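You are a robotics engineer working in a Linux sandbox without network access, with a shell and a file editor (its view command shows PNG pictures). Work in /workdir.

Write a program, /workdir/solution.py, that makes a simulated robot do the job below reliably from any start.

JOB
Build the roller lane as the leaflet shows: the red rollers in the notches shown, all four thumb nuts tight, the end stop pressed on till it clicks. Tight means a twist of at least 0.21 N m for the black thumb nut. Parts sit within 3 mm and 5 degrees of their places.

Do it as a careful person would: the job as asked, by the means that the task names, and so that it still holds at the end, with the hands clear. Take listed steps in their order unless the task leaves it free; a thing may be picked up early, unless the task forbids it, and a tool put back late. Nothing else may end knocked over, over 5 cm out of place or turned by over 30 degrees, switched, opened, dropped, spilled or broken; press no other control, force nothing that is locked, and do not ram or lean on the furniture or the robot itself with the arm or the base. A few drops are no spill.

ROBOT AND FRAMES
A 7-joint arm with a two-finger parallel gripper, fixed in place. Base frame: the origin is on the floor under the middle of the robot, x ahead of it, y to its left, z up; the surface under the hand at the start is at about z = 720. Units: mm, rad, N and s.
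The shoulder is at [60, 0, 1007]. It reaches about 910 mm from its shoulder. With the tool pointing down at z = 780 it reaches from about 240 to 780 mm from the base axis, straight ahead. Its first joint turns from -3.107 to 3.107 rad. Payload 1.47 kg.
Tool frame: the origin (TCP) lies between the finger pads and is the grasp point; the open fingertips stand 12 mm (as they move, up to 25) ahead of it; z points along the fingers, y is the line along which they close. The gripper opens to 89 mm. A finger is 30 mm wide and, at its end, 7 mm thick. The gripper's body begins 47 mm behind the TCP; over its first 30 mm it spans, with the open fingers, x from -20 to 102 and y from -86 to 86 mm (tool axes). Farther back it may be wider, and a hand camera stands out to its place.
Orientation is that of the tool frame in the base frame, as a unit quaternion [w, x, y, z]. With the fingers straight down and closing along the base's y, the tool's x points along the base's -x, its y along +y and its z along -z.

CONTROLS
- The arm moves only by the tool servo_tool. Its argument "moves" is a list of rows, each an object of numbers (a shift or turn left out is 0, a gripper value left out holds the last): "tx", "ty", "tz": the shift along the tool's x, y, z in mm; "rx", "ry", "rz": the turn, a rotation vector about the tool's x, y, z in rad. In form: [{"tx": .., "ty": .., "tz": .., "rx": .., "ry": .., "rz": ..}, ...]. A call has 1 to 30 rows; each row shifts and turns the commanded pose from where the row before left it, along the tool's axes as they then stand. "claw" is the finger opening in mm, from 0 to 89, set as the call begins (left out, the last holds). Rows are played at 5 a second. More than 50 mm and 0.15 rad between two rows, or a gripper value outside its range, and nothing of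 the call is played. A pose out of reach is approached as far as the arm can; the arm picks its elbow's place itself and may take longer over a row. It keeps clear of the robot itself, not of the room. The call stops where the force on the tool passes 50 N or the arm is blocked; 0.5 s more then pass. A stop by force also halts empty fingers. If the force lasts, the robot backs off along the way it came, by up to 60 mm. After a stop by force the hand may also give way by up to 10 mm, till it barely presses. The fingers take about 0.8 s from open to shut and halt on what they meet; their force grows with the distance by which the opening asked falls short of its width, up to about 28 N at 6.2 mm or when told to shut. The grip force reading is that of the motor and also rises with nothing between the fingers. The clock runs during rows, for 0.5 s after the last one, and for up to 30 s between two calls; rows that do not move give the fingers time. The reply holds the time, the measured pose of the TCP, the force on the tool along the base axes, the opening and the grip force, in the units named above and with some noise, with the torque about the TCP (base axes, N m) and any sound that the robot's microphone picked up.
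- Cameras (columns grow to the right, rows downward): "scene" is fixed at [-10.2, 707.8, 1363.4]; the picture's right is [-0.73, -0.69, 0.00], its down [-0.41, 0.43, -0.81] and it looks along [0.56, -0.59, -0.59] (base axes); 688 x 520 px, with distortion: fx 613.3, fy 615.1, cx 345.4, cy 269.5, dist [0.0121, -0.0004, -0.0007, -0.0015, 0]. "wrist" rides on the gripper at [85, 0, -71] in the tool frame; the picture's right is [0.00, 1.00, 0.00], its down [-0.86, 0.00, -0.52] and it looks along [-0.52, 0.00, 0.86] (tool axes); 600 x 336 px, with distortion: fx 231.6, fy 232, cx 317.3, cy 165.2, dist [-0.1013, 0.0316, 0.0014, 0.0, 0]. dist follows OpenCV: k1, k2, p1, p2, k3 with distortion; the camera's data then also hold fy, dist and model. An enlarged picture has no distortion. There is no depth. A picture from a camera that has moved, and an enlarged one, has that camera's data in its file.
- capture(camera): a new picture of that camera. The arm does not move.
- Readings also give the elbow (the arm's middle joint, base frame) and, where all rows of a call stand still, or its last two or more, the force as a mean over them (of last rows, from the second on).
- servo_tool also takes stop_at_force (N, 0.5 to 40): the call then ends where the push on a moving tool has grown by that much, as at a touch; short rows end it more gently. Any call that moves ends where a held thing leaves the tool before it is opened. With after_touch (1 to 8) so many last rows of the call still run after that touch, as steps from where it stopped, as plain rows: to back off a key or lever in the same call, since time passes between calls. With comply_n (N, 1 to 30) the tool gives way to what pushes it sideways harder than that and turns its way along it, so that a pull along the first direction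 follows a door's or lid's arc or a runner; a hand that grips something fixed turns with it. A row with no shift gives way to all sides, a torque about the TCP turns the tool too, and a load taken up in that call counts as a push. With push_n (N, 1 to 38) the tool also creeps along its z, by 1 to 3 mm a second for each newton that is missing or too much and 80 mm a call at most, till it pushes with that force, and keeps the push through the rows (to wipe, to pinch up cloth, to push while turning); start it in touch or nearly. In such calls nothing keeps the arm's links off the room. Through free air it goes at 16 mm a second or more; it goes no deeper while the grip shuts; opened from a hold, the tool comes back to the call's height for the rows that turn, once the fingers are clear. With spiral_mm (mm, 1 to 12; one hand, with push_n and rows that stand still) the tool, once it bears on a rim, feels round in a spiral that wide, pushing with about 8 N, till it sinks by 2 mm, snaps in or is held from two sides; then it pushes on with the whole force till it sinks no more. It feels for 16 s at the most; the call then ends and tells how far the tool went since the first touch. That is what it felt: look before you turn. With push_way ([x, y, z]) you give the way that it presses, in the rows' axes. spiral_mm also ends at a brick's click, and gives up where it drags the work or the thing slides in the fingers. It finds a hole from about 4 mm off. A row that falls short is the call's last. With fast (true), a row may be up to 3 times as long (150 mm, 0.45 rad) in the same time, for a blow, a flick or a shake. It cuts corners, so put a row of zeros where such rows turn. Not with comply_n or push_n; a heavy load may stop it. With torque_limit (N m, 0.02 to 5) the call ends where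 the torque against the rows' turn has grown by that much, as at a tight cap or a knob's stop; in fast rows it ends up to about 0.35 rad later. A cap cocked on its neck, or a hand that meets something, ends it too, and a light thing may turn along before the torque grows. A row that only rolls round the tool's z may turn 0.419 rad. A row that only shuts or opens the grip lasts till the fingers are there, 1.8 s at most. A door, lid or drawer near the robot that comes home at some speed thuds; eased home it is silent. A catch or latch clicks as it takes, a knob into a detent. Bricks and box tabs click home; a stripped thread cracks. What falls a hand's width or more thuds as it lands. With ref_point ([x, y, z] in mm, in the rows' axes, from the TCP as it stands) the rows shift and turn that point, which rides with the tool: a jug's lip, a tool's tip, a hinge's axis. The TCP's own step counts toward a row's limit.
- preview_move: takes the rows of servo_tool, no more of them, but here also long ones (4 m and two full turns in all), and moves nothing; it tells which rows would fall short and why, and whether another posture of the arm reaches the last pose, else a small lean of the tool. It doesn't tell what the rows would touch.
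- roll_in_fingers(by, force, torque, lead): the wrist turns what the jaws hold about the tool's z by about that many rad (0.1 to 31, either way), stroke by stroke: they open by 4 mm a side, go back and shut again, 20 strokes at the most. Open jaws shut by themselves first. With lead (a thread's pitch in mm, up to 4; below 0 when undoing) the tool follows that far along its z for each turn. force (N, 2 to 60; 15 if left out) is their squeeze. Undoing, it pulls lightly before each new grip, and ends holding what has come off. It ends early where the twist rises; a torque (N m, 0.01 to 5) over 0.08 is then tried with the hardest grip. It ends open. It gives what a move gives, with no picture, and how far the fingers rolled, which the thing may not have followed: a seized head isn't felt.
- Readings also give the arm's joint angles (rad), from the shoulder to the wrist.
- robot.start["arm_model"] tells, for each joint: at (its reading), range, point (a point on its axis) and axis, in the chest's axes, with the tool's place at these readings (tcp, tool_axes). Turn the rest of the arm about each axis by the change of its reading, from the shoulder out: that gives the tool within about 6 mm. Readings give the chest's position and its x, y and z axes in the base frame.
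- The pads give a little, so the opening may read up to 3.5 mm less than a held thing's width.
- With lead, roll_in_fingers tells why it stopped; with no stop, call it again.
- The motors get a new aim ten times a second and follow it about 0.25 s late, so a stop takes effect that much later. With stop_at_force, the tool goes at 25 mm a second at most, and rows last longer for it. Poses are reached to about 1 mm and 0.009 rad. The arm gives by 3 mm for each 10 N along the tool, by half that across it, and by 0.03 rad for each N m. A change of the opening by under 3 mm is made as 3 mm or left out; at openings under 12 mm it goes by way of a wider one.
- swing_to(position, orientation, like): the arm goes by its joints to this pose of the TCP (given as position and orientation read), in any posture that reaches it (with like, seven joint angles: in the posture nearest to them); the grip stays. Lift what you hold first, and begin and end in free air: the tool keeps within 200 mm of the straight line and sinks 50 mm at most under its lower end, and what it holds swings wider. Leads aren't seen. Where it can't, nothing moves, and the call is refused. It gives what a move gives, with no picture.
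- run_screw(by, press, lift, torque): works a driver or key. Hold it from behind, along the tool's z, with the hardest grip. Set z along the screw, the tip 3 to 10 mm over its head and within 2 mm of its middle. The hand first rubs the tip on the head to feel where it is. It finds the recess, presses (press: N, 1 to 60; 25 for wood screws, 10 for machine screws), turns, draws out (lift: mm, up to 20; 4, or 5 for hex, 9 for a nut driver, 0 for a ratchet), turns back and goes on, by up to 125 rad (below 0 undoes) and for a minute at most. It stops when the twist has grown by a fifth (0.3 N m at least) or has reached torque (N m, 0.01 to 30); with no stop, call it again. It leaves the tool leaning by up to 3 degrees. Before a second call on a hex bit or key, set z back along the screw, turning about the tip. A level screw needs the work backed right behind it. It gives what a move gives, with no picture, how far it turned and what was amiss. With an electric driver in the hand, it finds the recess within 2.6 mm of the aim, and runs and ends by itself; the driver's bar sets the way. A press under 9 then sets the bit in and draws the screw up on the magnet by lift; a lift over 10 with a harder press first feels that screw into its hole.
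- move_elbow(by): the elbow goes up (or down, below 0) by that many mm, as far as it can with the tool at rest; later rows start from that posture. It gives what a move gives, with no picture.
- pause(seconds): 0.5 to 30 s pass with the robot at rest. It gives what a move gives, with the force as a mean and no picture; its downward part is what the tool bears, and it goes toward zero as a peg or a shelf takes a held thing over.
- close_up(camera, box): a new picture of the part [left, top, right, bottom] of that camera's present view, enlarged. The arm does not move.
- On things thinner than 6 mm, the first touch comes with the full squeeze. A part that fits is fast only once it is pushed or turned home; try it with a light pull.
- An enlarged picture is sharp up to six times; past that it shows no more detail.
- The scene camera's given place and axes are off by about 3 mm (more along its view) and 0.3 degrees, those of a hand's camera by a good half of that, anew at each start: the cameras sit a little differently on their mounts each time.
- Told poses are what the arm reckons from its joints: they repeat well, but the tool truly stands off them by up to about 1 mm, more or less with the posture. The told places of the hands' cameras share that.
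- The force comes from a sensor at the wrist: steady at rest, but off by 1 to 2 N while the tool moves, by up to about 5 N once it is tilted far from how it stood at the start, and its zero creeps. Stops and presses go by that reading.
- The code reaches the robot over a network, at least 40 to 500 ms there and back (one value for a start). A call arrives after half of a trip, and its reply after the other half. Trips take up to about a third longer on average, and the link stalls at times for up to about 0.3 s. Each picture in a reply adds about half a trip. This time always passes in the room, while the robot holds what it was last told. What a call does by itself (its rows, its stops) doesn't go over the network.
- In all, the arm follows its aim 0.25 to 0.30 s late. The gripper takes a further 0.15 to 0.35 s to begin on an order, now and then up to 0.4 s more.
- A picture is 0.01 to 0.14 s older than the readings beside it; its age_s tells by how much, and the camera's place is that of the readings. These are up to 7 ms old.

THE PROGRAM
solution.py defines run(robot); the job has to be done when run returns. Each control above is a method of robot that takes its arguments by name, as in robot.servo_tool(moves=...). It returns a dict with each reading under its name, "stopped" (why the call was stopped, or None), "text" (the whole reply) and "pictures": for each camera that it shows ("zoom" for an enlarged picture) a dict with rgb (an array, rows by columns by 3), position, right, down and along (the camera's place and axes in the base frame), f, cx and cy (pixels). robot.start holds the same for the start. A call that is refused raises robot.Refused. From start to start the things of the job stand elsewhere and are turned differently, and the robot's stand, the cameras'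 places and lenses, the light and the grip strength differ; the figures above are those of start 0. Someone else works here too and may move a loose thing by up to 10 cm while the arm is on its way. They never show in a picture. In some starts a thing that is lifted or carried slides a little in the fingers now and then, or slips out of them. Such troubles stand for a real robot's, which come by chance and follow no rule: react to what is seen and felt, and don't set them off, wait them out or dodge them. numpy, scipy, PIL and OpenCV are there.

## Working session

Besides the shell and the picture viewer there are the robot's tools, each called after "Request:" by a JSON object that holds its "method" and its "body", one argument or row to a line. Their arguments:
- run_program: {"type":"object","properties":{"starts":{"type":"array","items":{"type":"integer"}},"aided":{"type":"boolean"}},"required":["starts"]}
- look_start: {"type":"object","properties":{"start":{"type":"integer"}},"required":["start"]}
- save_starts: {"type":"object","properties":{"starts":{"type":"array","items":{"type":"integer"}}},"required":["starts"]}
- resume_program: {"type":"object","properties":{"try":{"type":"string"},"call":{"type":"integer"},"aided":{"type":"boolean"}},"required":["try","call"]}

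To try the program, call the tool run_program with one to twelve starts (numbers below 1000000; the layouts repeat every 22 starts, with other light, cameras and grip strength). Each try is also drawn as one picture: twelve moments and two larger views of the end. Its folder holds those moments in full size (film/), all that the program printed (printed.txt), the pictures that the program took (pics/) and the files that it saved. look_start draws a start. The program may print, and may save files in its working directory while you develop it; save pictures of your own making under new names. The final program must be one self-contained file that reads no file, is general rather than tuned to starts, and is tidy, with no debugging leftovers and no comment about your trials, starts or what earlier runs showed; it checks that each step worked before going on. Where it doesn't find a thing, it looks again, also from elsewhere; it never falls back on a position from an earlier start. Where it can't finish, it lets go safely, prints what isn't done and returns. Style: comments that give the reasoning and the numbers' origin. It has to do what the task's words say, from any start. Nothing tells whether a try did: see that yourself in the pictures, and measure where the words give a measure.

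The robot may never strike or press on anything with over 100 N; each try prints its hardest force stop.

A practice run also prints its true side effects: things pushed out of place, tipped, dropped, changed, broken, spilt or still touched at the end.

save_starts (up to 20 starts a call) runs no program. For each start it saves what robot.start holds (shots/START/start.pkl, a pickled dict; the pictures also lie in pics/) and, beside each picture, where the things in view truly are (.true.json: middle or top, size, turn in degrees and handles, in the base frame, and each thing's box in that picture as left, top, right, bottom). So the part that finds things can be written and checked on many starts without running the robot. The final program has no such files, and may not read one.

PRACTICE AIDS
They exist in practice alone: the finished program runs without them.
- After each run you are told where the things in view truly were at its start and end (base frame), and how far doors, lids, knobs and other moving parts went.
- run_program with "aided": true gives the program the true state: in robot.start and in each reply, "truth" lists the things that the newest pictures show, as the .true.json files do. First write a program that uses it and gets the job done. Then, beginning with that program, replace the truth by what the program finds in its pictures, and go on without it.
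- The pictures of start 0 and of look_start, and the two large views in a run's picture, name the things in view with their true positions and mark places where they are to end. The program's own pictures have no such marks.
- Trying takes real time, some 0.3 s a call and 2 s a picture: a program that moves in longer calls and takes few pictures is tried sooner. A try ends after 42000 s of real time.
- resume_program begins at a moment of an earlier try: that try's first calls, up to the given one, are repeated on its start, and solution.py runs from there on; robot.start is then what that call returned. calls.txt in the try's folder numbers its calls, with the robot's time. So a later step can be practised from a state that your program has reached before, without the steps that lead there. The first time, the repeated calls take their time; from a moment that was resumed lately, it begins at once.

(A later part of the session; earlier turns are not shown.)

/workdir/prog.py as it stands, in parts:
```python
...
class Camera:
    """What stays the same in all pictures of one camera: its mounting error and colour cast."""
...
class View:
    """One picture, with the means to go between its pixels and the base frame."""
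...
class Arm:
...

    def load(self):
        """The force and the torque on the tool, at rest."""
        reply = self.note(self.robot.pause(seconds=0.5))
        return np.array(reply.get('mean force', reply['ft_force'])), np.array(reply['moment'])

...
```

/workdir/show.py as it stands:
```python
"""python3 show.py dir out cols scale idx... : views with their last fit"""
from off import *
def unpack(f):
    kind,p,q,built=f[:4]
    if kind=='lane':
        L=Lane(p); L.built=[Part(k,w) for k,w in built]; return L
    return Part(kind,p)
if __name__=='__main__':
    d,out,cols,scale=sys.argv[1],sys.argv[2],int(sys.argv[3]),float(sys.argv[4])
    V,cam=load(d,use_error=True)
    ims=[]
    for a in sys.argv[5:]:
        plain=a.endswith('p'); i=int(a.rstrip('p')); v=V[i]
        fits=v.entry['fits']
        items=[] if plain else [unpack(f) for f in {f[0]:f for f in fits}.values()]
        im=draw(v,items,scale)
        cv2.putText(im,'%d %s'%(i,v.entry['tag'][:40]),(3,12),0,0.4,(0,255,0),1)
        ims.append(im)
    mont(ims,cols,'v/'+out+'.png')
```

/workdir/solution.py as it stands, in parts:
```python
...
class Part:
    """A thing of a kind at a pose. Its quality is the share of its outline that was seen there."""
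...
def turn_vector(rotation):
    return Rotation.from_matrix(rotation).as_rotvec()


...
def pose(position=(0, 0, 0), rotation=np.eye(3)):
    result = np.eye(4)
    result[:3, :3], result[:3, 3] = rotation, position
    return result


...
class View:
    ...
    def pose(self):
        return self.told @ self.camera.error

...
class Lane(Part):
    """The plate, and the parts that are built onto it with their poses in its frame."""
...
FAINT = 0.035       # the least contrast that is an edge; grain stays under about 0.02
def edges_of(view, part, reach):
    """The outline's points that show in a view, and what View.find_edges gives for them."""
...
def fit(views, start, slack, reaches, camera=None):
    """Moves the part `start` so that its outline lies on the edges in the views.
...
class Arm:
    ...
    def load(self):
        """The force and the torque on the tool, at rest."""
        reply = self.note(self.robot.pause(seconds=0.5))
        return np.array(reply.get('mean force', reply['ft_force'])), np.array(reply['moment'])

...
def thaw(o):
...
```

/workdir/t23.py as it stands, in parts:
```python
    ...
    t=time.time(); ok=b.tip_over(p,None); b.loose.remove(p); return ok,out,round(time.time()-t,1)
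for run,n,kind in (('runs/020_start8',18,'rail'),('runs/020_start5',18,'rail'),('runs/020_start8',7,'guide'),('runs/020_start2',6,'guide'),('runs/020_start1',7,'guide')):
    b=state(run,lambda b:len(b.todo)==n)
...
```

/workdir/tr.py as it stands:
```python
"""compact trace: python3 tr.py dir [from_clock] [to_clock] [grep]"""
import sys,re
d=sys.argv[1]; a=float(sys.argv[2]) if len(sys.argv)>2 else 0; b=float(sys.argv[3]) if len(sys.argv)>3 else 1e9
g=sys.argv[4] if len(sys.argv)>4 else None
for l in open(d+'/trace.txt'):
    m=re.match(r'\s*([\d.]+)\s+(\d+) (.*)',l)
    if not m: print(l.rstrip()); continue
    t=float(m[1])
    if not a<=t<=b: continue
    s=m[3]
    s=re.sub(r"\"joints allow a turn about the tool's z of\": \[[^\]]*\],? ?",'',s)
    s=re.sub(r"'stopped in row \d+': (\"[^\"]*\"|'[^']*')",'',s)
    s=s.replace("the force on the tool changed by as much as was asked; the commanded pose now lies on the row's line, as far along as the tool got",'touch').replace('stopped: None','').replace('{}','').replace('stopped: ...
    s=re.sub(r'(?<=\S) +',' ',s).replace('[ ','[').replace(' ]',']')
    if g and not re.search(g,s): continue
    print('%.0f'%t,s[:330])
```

```bash
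cd /workdir && python3 tr.py runs/026_start23 0 57 'fit|lane' | cut -c1-220; python3 show.py runs/026_start23 out 3 1 8 9 10 11 12 13 14 15 16
```

```text
45  fit calibrate arrow views [8, 9, 10, 11, 12] q 0.94 [0.87 1. 1. 0.83 1.] moved [-1.31 -0.34 2.49] [-0.1 0. -2.1]
57  fit calibrate lane views [8, 9, 10, 11, 12, 13, 14, 15, 16] q 0.92 [0.91 1. 1. 0.84 1. 0.54 1. 0.74 1.] moved [-0.38 0.11 -0.06] [0. -0.8 2.]
57  lane [524.91 -79.94 734.43] [0.6 -0.7 1570.8] cam [-0.99 2.77 0.64] [5.9 5.8 0.]
57 fit prepare mat views [1, 2, 3, 4, 5, 6] q 0.65 [0.9 0.65 0.88 0.62 0.51 0.18] moved [0.12 0.49 0.] [0. -0. 0.]
```

View /workdir/v/out.png

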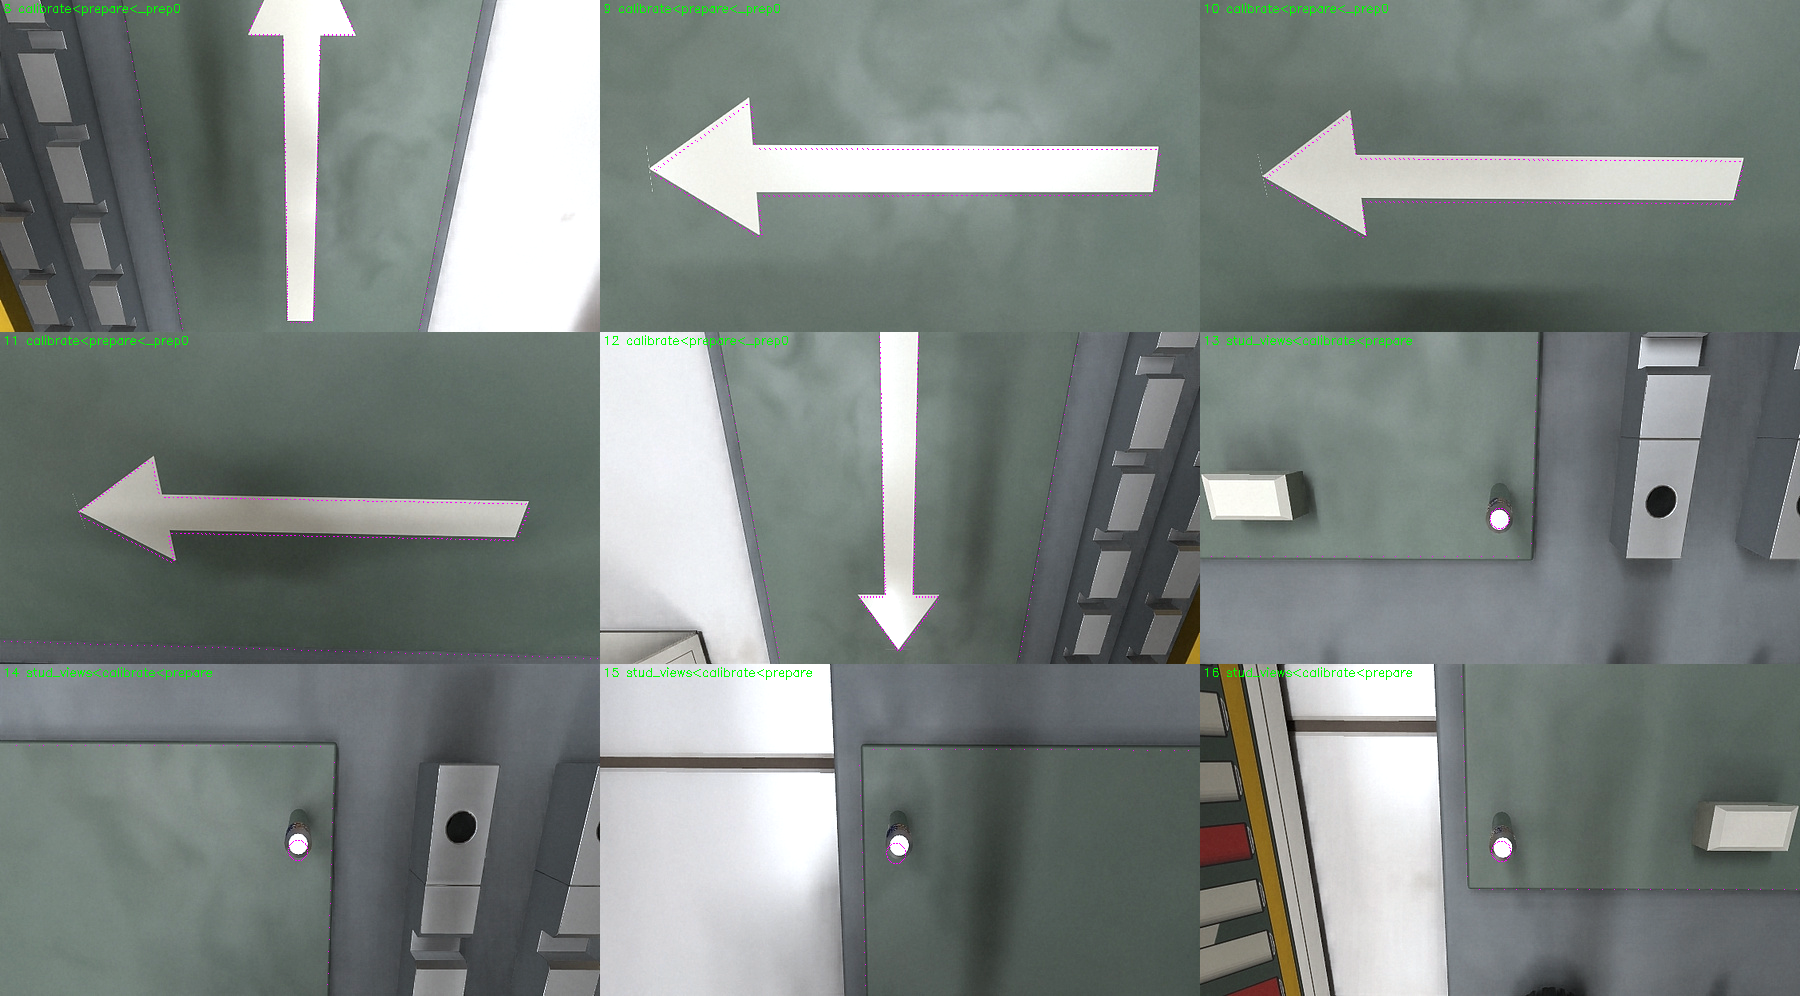

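```bash
cd /workdir && cat > zs.py <<'E'
import re,sys,glob,numpy as np
for d in sorted(sum((glob.glob('runs/%s_start*'%r) for r in sys.argv[1:]),[])):
    L=open(d+'/trace.txt').read().split('\n'); out={}; kind=None; last=None; cur=None
    lane=[l for l in L if ' lane [' in l and 'cam' in l]
    z=float(re.search(r'lane \[([^\]]*)\]',lane[0])[1].split()[2])
    for l in L:
        m=re.search(r' install (\w+)',l)
        if m: kind=m[1]
        m=re.search(r"pos (\[[^\]]*\]) F (\[[^\]]*\])",l)
        if m and 'stop_at_force' in l: last=eval(m[1])[2],'touch' in l
        if '-> True' in l and last and last[1] and kind in ('rail','guide','white','red'): out.setdefault('roller' if kind in('white','red') else kind,[]).append(last[0])
        if 'snap' in l and m: out['snap']=[eval(m[1])[2]]
    print(d[5:],'z %.1f'%z,{k:round(float(np.median(v)),1) for k,v in out.items()})
E
python3 zs.py 026 020; cat > t27.py <<'E'
from off import *
from solution import thaw
for run in ('026_start23','020_start1','026_start3','020_start0','026_start9'):
  for zs in (3,0.01):
    V,cam=load('runs/'+run); S=pickle.load(open('runs/%s/states.pkl'%run,'rb')); b=thaw(S[sorted(S)[0]])
    vs=[v for v in V if 'calibrate' in v.entry['tag']]
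    start=b.lane.pose.copy(); start[2,3]=731.7
    level=(5,5,zs,.001,.001,.02)
    a=fit(vs[:5],Part('arrow',start),level,(6,4,3,2,1,1),cam)
    L=fit(vs,Lane(a.pose),level,(2,1.5,1,1),cam)
    res=[]
    for v in vs:
        _,o,c,ch,sp=edges_of(v,L,1.5); res.append(np.median(np.abs(o[c>FAINT])/np.linalg.norm(ch[c>FAINT],axis=1)))
    print(run,zs,a.middle,L.middle,'q %.2f'%L.quality,cam.error[:3,3],1000*turn_vector(cam.error[:3,:3]),np.array(res))
E
python3 t27.py
```

```text
020_start0 z 732.4 {'snap': 822.6}
020_start1 z 731.6 {'snap': 822.1}
020_start10 z 731.6 {}
020_start11 z 731.9 {'snap': 822.4}
020_start2 z 731.9 {}
020_start3 z 731.5 {}
020_start4 z 731.5 {'snap': 821.9}
020_start5 z 730.7 {}
020_start6 z 731.8 {'snap': 822.3}
020_start7 z 731.2 {'snap': 822.4}
020_start8 z 731.5 {}
020_start9 z 733.0 {}
026_start10 z 732.2 {'snap': 822.5}
026_start2 z 731.9 {'snap': 822.9}
026_start22 z 731.5 {}
026_start23 z 734.4 {}
026_start26 z 731.6 {}
026_start28 z 731.5 {}
026_start29 z 731.5 {'snap': 822.3}
026_start3 z 731.7 {'snap': 822.3}
026_start33 z 731.9 {}
026_start5 z 731.4 {'snap': 822.3}
026_start8 z 731.6 {'snap': 822.6}
026_start9 z 731.2 {'snap': 822.2}
Still running in the background as job /tmp/bash_jobs.1000/2bc016a3cbb4 (pid 7970).
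```

```bash
cd /workdir; cat /tmp/bash_jobs.1000/2bc016a3cbb4/stdout | tail -12; cat /tmp/bash_jobs.1000/2bc016a3cbb4/rc; ps aux | grep -v grep | grep python | head -5; free -m
```

```text
026_start10 z 732.2 {'snap': 822.5}
026_start2 z 731.9 {'snap': 822.9}
026_start22 z 731.5 {}
026_start23 z 734.4 {}
026_start26 z 731.6 {}
026_start28 z 731.5 {}
026_start29 z 731.5 {'snap': 822.3}
026_start3 z 731.7 {'snap': 822.3}
026_start33 z 731.9 {}
026_start5 z 731.4 {'snap': 822.3}
026_start8 z 731.6 {'snap': 822.6}
026_start9 z 731.2 {'snap': 822.2}
137
               total        used        free      shared  buff/cache   available
Mem:            3984         298        3770          13          78        3686
Swap:              0           0           0
```

```bash
cd /workdir && python3 - <<'E'
s=open('off.py').read()
a=s.index('def load('); b=s.index('def draw(')
s=s[:a]+'''class Lazy:
    def __init__(self, L, camera, use_error): self.L, self.camera, self.use_error = L, camera, use_error
    def __len__(self): return len(self.L)
    def __getitem__(self, i):
        if isinstance(i, slice): return [self[j] for j in range(*i.indices(len(self.L)))]
        e = self.L[i]; pic = dict(e['pic']); pic['rgb'] = cv2.imdecode(pic['rgb'], 1); cam = self.camera
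        if self.use_error:
            cam = Camera.__new__(Camera); cam.lens = self.camera.lens; cam.gains = e['gains']; cam.error = e['error']
        v = View(pic, cam, e['tool'], e['opening']); v.entry = e; v.rgb = pic['rgb']; v.index = i; return v
def load(d, camera=None, use_error=False):
    L = pickle.load(open(d + '/views.pkl', 'rb'))
    if camera is None:
        pic = dict(L[0]['pic']); pic['rgb'] = cv2.imdecode(pic['rgb'], 1); camera = Camera(pic); camera.gains = L[0]['gains']
    return Lazy(L, camera, use_error), camera
'''+s[b:]
open('off.py','w').write(s)
E
sed -i "s/vs=\[v for v in V if/vs=[v for v in V[:24] if/" t27.py; timeout 300 python3 t27.py
```

```text
026_start23 3 [525.02 -79.58 734.51] [524.91 -79.95 734.44] q 0.92 [-0.96  2.73  0.61] [ 5.66  5.67 -0.08] [0.19 0.1  0.08 0.25 0.15 0.85 0.11 0.2  0.12]
026_start23 0.01 [525.01 -79.57 731.7 ] [524.96 -79.78 731.7 ] q 0.80 [-1.01  1.72  2.73] [6.03 5.52 0.4 ] [0.14 0.35 0.17 1.09 0.15 0.88 0.08 0.18 0.12]
020_start1 3 [523.37 -80.51 731.64] [523.39 -80.42 731.65] q 0.99 [-0.82 -0.06 -0.61] [5.37 0.43 0.22] [0.08 0.02 0.08 0.04 0.06 0.16 0.16 0.11 0.08]
020_start1 0.01 [523.37 -80.51 731.7 ] [523.39 -80.42 731.7 ] q 1.00 [-0.82 -0.03 -0.65] [5.39 0.43 0.21] [0.08 0.02 0.08 0.05 0.06 0.16 0.16 0.11 0.08]
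026_start3 3 [524.17  68.77 731.67] [524.2   68.85 731.66] q 0.99 [ 0.8   0.93 -4.28] [-2.69  3.19  0.6 ] [0.1  0.05 0.21 0.06 0.05 0.07 0.06 0.08 0.07]
026_start3 0.01 [524.17  68.77 731.7 ] [524.2   68.85 731.7 ] q 0.99 [ 0.81  0.95 -4.31] [-2.7   3.18  0.59] [0.1  0.06 0.22 0.05 0.05 0.07 0.06 0.08 0.07]
020_start0 3 [574.64  19.36 732.37] [574.66  19.59 732.38] q 0.99 [-1.11  1.92 -0.33] [-0.39  2.08  3.54] [0.16 0.1  0.07 0.08 0.14 0.05 0.09 0.06 0.06]
020_start0 0.01 [574.65  19.37 731.7 ] [574.66  19.6  731.7 ] q 1.00 [-1.12  1.59  0.26] [-0.29  2.19  3.51] [0.16 0.21 0.08 0.07 0.13 0.05 0.09 0.06 0.06]
026_start9 3 [623.52 -29.83 731.26] [623.57 -29.64 731.22] q 0.98 [0.38 1.86 1.34] [ 2.05  2.01 -2.34] [0.1  0.03 0.13 0.1  0.07 0.04 0.11 0.11 0.09]
026_start9 0.01 [623.52 -29.85 731.7 ] [623.57 -29.65 731.7 ] q 0.98 [0.39 2.09 0.94] [ 1.96  1.93 -2.21] [0.1  0.15 0.13 0.12 0.07 0.04 0.11 0.11 0.09]
```

```bash
cd /workdir && python3 tr.py runs/026_start23 0 9999 'fit measure_lane' | awk 'NR%2==0' | cut -c1-150 | head -24; sed -n 9,19p runs/026_start23/joints.txt | cut -c1-200; sed -n 18,36p runs/026_start23/calls.txt | tr '\n' ';'; python3 - <<'E'
import pickle,numpy as np
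L=pickle.load(open('/workdir/runs/026_start23/views.pkl','rb'))
print([ (k) for k in L[11]['pic'] if k!='rgb'])
for i in range(8,17): print(i,L[i]['clock'],L[i]['pic'].get('age_s'),L[i]['tool'][:3,3].round(1))
E
```

```text
129   fit measure_lane lane views [20, 21, 22, 23] q 0.86 [1. 0.48 0.95 1.] moved [-1.5 0.16 0.] [-0. 0. -1.5]
235    fit measure_lane lane views [40, 41, 42, 43] q 0.86 [1. 0.92 0.57 0.96] moved [1.11 -0.23 0.] [0. -0. 1.6]
256   fit measure_lane lane views [44, 45, 46, 47] q 0.82 [1. 0.47 0.81 1.] moved [-0.88 0.25 0.] [-0. 0. -1.7]
334   fit measure_lane lane views [56, 57, 58, 59] q 0.84 [0.95 0.65 0.77 0.98] moved [-0.08 -0.04 0.] [-0. 0. 0.2]
431   fit measure_lane lane views [74, 75, 76, 77] q 0.89 [0.78 0.85 1. 1.] moved [1.18 0.01 -0.] [-0. -0. 1.6]
466    fit measure_lane lane views [83, 84, 85, 86] q 0.88 [0.75 0.85 1. 0.89] moved [-0.21 -0.77 0.] [-0. 0. -0.4]
511   fit measure_lane lane views [92, 93, 94, 95] q 0.87 [0.56 0.98 1. 0.86] moved [-0.22 0.56 -0.] [-0. -0. 0.6]
612   fit measure_lane lane views [108, 109, 110, 111] q 0.86 [0.86 0.74 0.89 0.94] moved [-1.08 -0.09 0.] [-0. 0. -0.6]
697   fit measure_lane lane views [123, 124, 125, 126] q 0.80 [0.76 0.57 1. 0.86] moved [-0.15 0.5 -0.] [0. -0. -2.1]
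900   fit measure_lane lane views [155, 156, 157, 158] q 0.79 [0.89 0.51 0.76 1.] moved [0.31 -0.18 0.] [-0. 0. 0.7]
1039   fit measure_lane lane views [175, 176, 177, 178] q 0.90 [0.53 0.99 1. 0.99] moved [1.33 -0.44 0.] [-0. 0. 1.8]
1126   fit measure_lane lane views [190, 191, 192, 193] q 0.70 [0.93 0.44 1. 0.41] moved [-1.53 0.57 -0.] [0. 0. 1.7]
1150   fit measure_lane lane views [196, 197, 198, 199] q 0.85 [1. 0.95 0.81 0.56] moved [1.16 -0.48 -0.] [-0. -0. -2.7]
1174   fit measure_lane lane views [202, 203, 204, 205] q 0.86 [0.86 0.95 0.76 0.82] moved [0.04 -0.2 -0.] [-0. -0. 0.8]
1220   fit measure_lane lane views [208, 209, 210, 211] q 0.89 [0.51 0.99 1. 0.97] moved [0.29 0.01 0.] [-0. 0. -0.2]
1313   fit measure_lane lane views [225, 226, 227, 228] q 0.89 [0.48 1. 1. 0.98] moved [-0.1 0.12 0.] [-0. 0. -0.]
1420   fit measure_lane lane views [240, 241, 242, 243] q 0.82 [0.88 0.65 0.84 0.93] moved [-1.23 0.35 0.] [-0. 0. -0.7]
1535   fit measure_lane lane views [255, 256, 257, 258] q 0.88 [0.41 1. 1. 1.] moved [1.39 -0.34 0.] [-0. -0. 0.8]
1648   fit measure_lane lane views [270, 271, 272, 273] q 0.82 [0.87 0.66 0.96 0.81] moved [-1.47 0.38 0.] [-0. 0. -1.5]
1764   fit measure_lane lane views [285, 286, 287, 288] q 0.84 [0.88 0.68 1. 0.8] moved [0.15 -0.08 -0.] [0. 0. 0.5]
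1880   fit measure_lane lane views [300, 301, 302, 303] q 0.84 [0.86 0.69 1. 0.81] moved [0.07 0.05 0.] [-0. 0. 0.5]
2063   fit measure_lane lane views [329, 330, 331, 332] q 0.91 [1. 0.91 0.73 1.] moved [1.18 -0.2 -0.] [-0. -0. 0.4]
2094    fit measure_lane lane views [337, 338, 339, 340] q 0.82 [1. 0.88 0.85 0.6] moved [0.08 -0.41 0.] [0. -0. -0.6]
2138   fit measure_lane lane views [344, 345, 346, 347] q 0.80 [1. 0.4 1. 0.89] moved [-1.04 0.79 0.] [-0. 0. -1.3]
15 21.6 servo_tool [316.5, 194.6, 967.9] [-0.113, 0.985, 0.003, 0.133] j [0.18, -0.885, 0.422, 2.793, 0.511, 0.888, 0.243] elbow [-137.1, -14.0, 1229.9]
17 26.1 servo_tool [538.0, 134.9, 917.9] [0.002, 0.71, -0.704, 0.002] j [-0.41, 0.183, 0.723, 2.016, -0.15, 0.995, 1.946] elbow [158.0, -5.0, 1287.9]
19 32.5 servo_tool [525.2, -117.3, 887.7] [-0.001, 0.707, 0.707, -0.001] j [-1.042, 0.19, 0.826, 2.119, -0.18, 0.904, -1.686] elbow [139.0, -58.8, 1288.0]
21 36.9 servo_tool [447.9, -71.7, 873.9] [0.021, 0.992, 0.001, 0.123] j [-0.972, -0.353, 0.836, 2.66, 0.517, 0.524, -0.562] elbow [53.8, 78.0, 1294.0]
23 38.7 servo_tool [485.1, -78.0, 887.5] [-0.002, 1.0, 0.002, 0.0] j [-1.213, -0.037, 1.026, 2.306, 0.045, 0.855, -0.222] elbow [108.0, -0.1, 1301.0]
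25 40.7 servo_tool [532.1, -86.0, 892.2] [-0.024, 0.989, 0.0, -0.146] j [-0.963, 0.522, 0.941, 1.77, -0.382, 1.379, 0.108] elbow [193.0, -118.0, 1245.9]
27 45.1 servo_tool [525.0, -39.4, 887.2] [0.001, 0.707, -0.707, -0.002] j [-0.866, 0.129, 0.798, 2.175, -0.117, 0.885, 1.574] elbow [137.0, -32.1, 1293.0]
29 47.9 servo_tool [454.8, 191.3, 852.7] [0.002, -0.706, 0.708, -0.002] j [-0.59, 0.126, 1.049, 2.323, -0.164, 0.757, 2.147] elbow [138.0, 3.0, 1293.9]
31 51.3 servo_tool [453.1, -218.3, 852.5] [-0.001, 0.707, -0.707, 0.001] j [-0.988, 0.112, 0.485, 2.281, -0.075, 0.763, 1.121] elbow [124.1, -51.9, 1293.0]
33 53.5 servo_tool [596.4, -218.8, 853.5] [-0.001, -0.707, 0.707, 0.0] j [-0.812, 0.538, 0.504, 1.719, -0.309, 0.963, 1.382] elbow [209.0, -120.0, 1234.9]
35 56.9 servo_tool [596.7, 191.1, 853.5] [-0.002, -0.707, 0.707, 0.001] j [-0.213, 0.55, 0.654, 1.758, -0.396, 0.974, 2.169] elbow [250.9, -8.9, 1234.9]
18 26.1 s close_up;19 32.5 s servo_tool;20 32.6 s close_up;21 36.9 s servo_tool;22 37.0 s close_up;23 38.7 s servo_tool;24 38.8 s close_up;25 40.7 s servo_tool;26 40.8 s close_up;27 45.1 s servo_tool;28 45.2 s close_up;29 47.9 s servo_tool;30 48.0 s close_up;31 51.3 s servo_tool;32 51.4 s close_up;33 53.5 s servo_tool;34 53.5 s close_up;35 56.9 s servo_tool;36 56.9 s close_up;['position', 'right', 'down', 'along', 'f', 'cx', 'cy', 'age_s']
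8 32.5 0.026 [ 525.1 -117.6  888. ]
9 36.9 0.044 [447.4 -71.8 873.8]
10 38.7 0.041 [484.6 -78.2 887.7]
11 40.7 0.029 [531.7 -86.3 892.2]
12 45.1 0.037 [524.7 -39.  887.3]
13 47.9 0.024 [454.2 191.6 852.6]
14 51.3 0.028 [ 453.1 -218.3  852.6]
15 53.5 0.027 [ 596.  -218.8  853.5]
16 56.9 0.03 [596.4 191.4 853.9]
```

```bash
cd /workdir && ls && wc -l src/*.py && cat src/10_head.py
```

```text
ba0.py
ba2.py
build.py
cal.pkl
cal2.pkl
crop.py
dev_chaos.py
dev_collect.py
dev_log.py
dev_resume.py
dev_x.py
e1.py
e2.py
ed.py
ends.py
exp.py
hs.py
lastrun.sh
lib0.py
lib1.py
m2.py
mont.py
off.py
pics
prog.py
qs.py
resume.py
rs.py
runs
shots
show.py
showp.py
solution.py
src
src_bak1
src_bak2
src_bak3
start0
t1.py
t10.py
t11.py
t12.py
t13.py
t14.py
t15.py
t16.py
t17.py
t18.py
t19.py
t2.py
t20.py
t21.py
t22.py
t23.py
t24.py
t25.py
t26.py
t27.py
t3.py
t4.py
t5.py
t6.py
t7.py
t8.py
t9.py
tr.py
truth.py
v
zs.py
   219 src/10_head.py
   344 src/20_view.py
   201 src/30_find.py
    41 src/35_leaflet.py
   232 src/40_arm.py
   189 src/50_plan.py
   215 src/60_job.py
   493 src/70_build.py
  1934 total
"""Builds the roller lane as its leaflet shows.

Every part is found in the wrist camera's pictures by fitting its outline, picked up, measured
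again in the fingers and set into the lane under a force guard. The base plate lies loose, so
it is measured anew as the work goes on. Units: mm, rad, N. Poses are 4 x 4 matrices.
"""
import collections
import copy
import functools
import itertools
import re

import cv2
import numpy as np
from scipy import ndimage
from scipy.spatial.transform import Rotation

# ---------------------------------------------------------------------------------------------
# The kit. Sizes are triangulated from close-ups. The lane's frame has its origin in the middle
# of the plate's top, x along the arrow and z up; a part's frame is in the middle of its box.
# ---------------------------------------------------------------------------------------------
TABLE = 720.0                       # from the task; refined when the plate is measured
MAT, PLATE = 6.0, 6.0               # thickness of the mat, and of the plate that lies on it
MAT_HALF, MAT_Y = (420.0, 171.5), 82.0      # the mat's size, and its middle as the kit is laid out
PLATE_HALF = (224.6, 81.3)
ARROW = [(101.1, 0), (60.4, 25.4), (60.4, 8.7), (-100.3, 8.7), (-100.3, -8.7), (60.4, -8.7),
         (60.4, -25.4)]
STUD_X, STUD_Y, STUD_TOP = 205.0, 71.0, 59.7
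STUDS = [(STUD_X, STUD_Y), (-STUD_X, STUD_Y), (-STUD_X, -STUD_Y), (STUD_X, -STUD_Y)]
THREAD = 6.0                        # a nut's way down from where its thread takes; the pitch is 1
TAB_X, TAB_HALF = 205.0, (5.8, 11.7, 9.2)
NOTCHES = 171.0 - 38.0 * np.arange(10)      # counted from the end stop
# Half of a notch seen from the side, from its chamfered mouth down: (x, z) in the rail's frame.
NOTCH = [(5.3, 14.0), (3.6, 12.0), (3.6, 2.3)]
AXLE_Z = 19.3                       # a seated roller's axis over the plate
HOLE = 4.0                          # radius of the bars' holes; a stud's is 3
SLEEVE, PIN = 59.0, 3.0             # a roller's half length without its pins; their radius
NUT_HEAD = (-2.4, 8.25)             # the knurled head's extent along the nut's axis
COLLAR = 8.0                        # radius of the collar under that head
HALF = {'rail': (220.0, 8.0, 14.0), 'guide': (220.0, 8.0, 8.0), 'white': (77.0, 12.0, 12.0),
        'red': (77.0, 12.0, 12.0), 'nut': (14.0, 14.0, 8.25), 'stop': (12.0, 28.0, 33.0)}
KIT = {'rail': 2, 'guide': 2, 'red': 2, 'stop': 1, 'white': 8, 'nut': 4}
BARS, ROLLERS = ('rail', 'guide'), ('white', 'red')
NAMES = {'rail': 'notched rail', 'guide': 'yellow guide', 'white': 'white roller',
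         'red': 'red roller', 'nut': 'thumb nut', 'stop': 'end stop'}
PANEL_HALF = (92.5, 33.5)           # the plate as the leaflet draws it from above
LEAFLET = ((-315, -50, 0), (110, 250, 0))   # the sheet's corners from that drawing's middle

UP = np.array([0.0, 0.0, 1.0])


class Setback(Exception):
    """A step did not work, but may be tried again."""


class OutOfReach(Setback):
    """The arm cannot follow a way from its present posture."""


class GivenUp(Exception):
    """A step has failed too often."""


class Part:
    """A thing of a kind at a pose. Its quality is the share of its outline that was seen there."""

    def __init__(self, kind, where):
        self.kind, self.pose, self.quality = kind, where, 0.0

    @property
    def middle(self):
        return self.pose[:3, 3]

    @property
    def fallen(self):
        """Whether it is a bar that lies on its side or upside down."""
        return self.kind in BARS and self.pose[2, 2] < 0.7

    def at(self, where):
        moved = copy.copy(self)
        moved.pose = where
        return moved

    def outline(self, eye):
        return OUTLINES[self.kind](self, eye)

    def corners(self, margin=0.0):
        half = np.add(HALF[self.kind], margin)
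        return carry(self.pose, box_points(-half, half))

    def surface(self):
        return carry(self.pose, surface_of(self.kind))

    def gap_to(self, points):
        """How far points lie outside the part's box; below 0 inside it."""
        return (np.abs(carry(inverse(self.pose), points)) - HALF[self.kind]).max(axis=-1)

    def hides(self, points, eye):
        """Whether the part's box stands between points and an eye."""
        start = carry(inverse(self.pose), points)
        sight = carry(inverse(self.pose), eye) - start + 1e-9
        shares = np.sort([(side * np.array(HALF[self.kind]) - start) / sight for side in (1, -1)], axis=0)
        return np.maximum(shares[0].max(axis=1), 0.005) < shares[1].min(axis=1)


# ---------------------------------------------------------------------------------------------
# Geometry
# ---------------------------------------------------------------------------------------------
def turn(*vector):
    """The rotation matrix of a rotation vector."""
    return cv2.Rodrigues(np.ravel(vector).astype(float))[0]


def turn_vector(rotation):
    return Rotation.from_matrix(rotation).as_rotvec()


def turn_onto(a, b):
    """The smallest rotation that takes the unit vector a to b."""
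    axis = np.cross(a, b)
    return turn(unit(axis) * np.arctan2(np.linalg.norm(axis), a @ b))


def unit(vector):
    return vector / (np.linalg.norm(vector, axis=-1, keepdims=True) + 1e-12)


def angle_between(a, b):
    return np.arccos(np.clip(a @ b, -1, 1))


def wrap(angle):
    return (angle + np.pi) % (2 * np.pi) - np.pi


def heading(vector):
    return np.arctan2(vector[1], vector[0])


def pose(position=(0, 0, 0), rotation=np.eye(3)):
    result = np.eye(4)
    result[:3, :3], result[:3, 3] = rotation, position
    return result


def turned(*vector):
    return pose(rotation=turn(*vector))


def inverse(where):
    return pose(-where[:3, :3].T @ where[:3, 3], where[:3, :3].T)


def carry(where, points):
    """Points given in the frame `where`, in its parent frame."""
    return np.asarray(points, float) @ where[:3, :3].T + where[:3, 3]


def shifted(where, shift):
    return pose(where[:3, 3] + shift, where[:3, :3])


def raised(where, height):
    return shifted(where, UP * height)


def backed(tool, distance):
    """A tool pose drawn back along the fingers."""
    return shifted(tool, -distance * tool[:3, 2])


def box_points(low, high, spacing=1e9):
    """A grid of points on the faces of a box; without a spacing, its corners."""
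    axes = [np.linspace(a, b, int(np.ceil(abs(b - a) / spacing)) + 1) for a, b in zip(low, high)]
    grid = np.array(list(itertools.product(*axes)))
    return grid[((grid == low) | (grid == high)).any(axis=1)]


def tube_points(radius, low, high):
    """Points on a cylinder about z."""
    return np.vstack([ring(0, 0, z, radius, int(2 * radius))[:, :3]
                      for z in np.linspace(low, high, int((high - low) / 4) + 2)])


@functools.lru_cache(None)
def surface_of(kind):
    """Points about 4 mm apart on a part, for keeping the hand clear of it."""
    half = np.array(HALF[kind])
    if kind in ROLLERS:
        return np.vstack([tube_points(half[1], -SLEEVE, SLEEVE),
                          tube_points(PIN, -half[0], half[0])])[:, [2, 0, 1]]
    if kind == 'nut':
        return np.vstack([tube_points(half[0], *NUT_HEAD), tube_points(COLLAR, -half[2], half[2])])
    return box_points(-half, half, 4.0)


# ---------------------------------------------------------------------------------------------
# The hand's shape in the tool frame, measured in the scene camera's pictures
# ---------------------------------------------------------------------------------------------
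def tip_reach(opening):
    """How far the fingertips stand ahead of the TCP (found by touching a flat top)."""
    return np.interp(opening, (0, 16, 28, 35, 50, 70, 89), (24.6, 25.2, 25.0, 24.6, 22.8, 18.8, 12.3))


@functools.lru_cache(None)
def hand_boxes(opening):
    """The hand's half at y > 0 as boxes (low, high), and the corners of both halves' boxes."""
    tip, pad = tip_reach(opening), opening / 2
    link = np.linspace((0, pad + 12, tip - 44), (0, pad + 42, tip - 66), 5)
    boxes = np.array([((-15, pad, tip - 40), (15, pad + 7, tip)),               # pad
                      ((-9, pad + 7, tip - 40), (9, pad + 12.5, tip - 9)),      # rib on its back
                      ((-14, pad - 2, tip - 66), (14, pad + 14, tip - 42)),     # inner link
                      *((joint - (11, 7, 7), joint + (11, 7, 7)) for joint in link),
                      ((-25, 0, -100), (25, 50, -47)),          # body
                      ((-42, 0, -230), (42, 52, -100)),         # upper body
                      ((25, 0, -98), (102, 15, -60)),           # camera
                      ((-62, 0, -112), (-25, 17, -72)),         # box on the hand's back
                      ((-60, 0, -300), (60, 60, -230))], float)     # the arm's last joints
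    return boxes, np.array([box_points(*box) * (1, side, 1) for box in boxes for side in (1, -1)])
```

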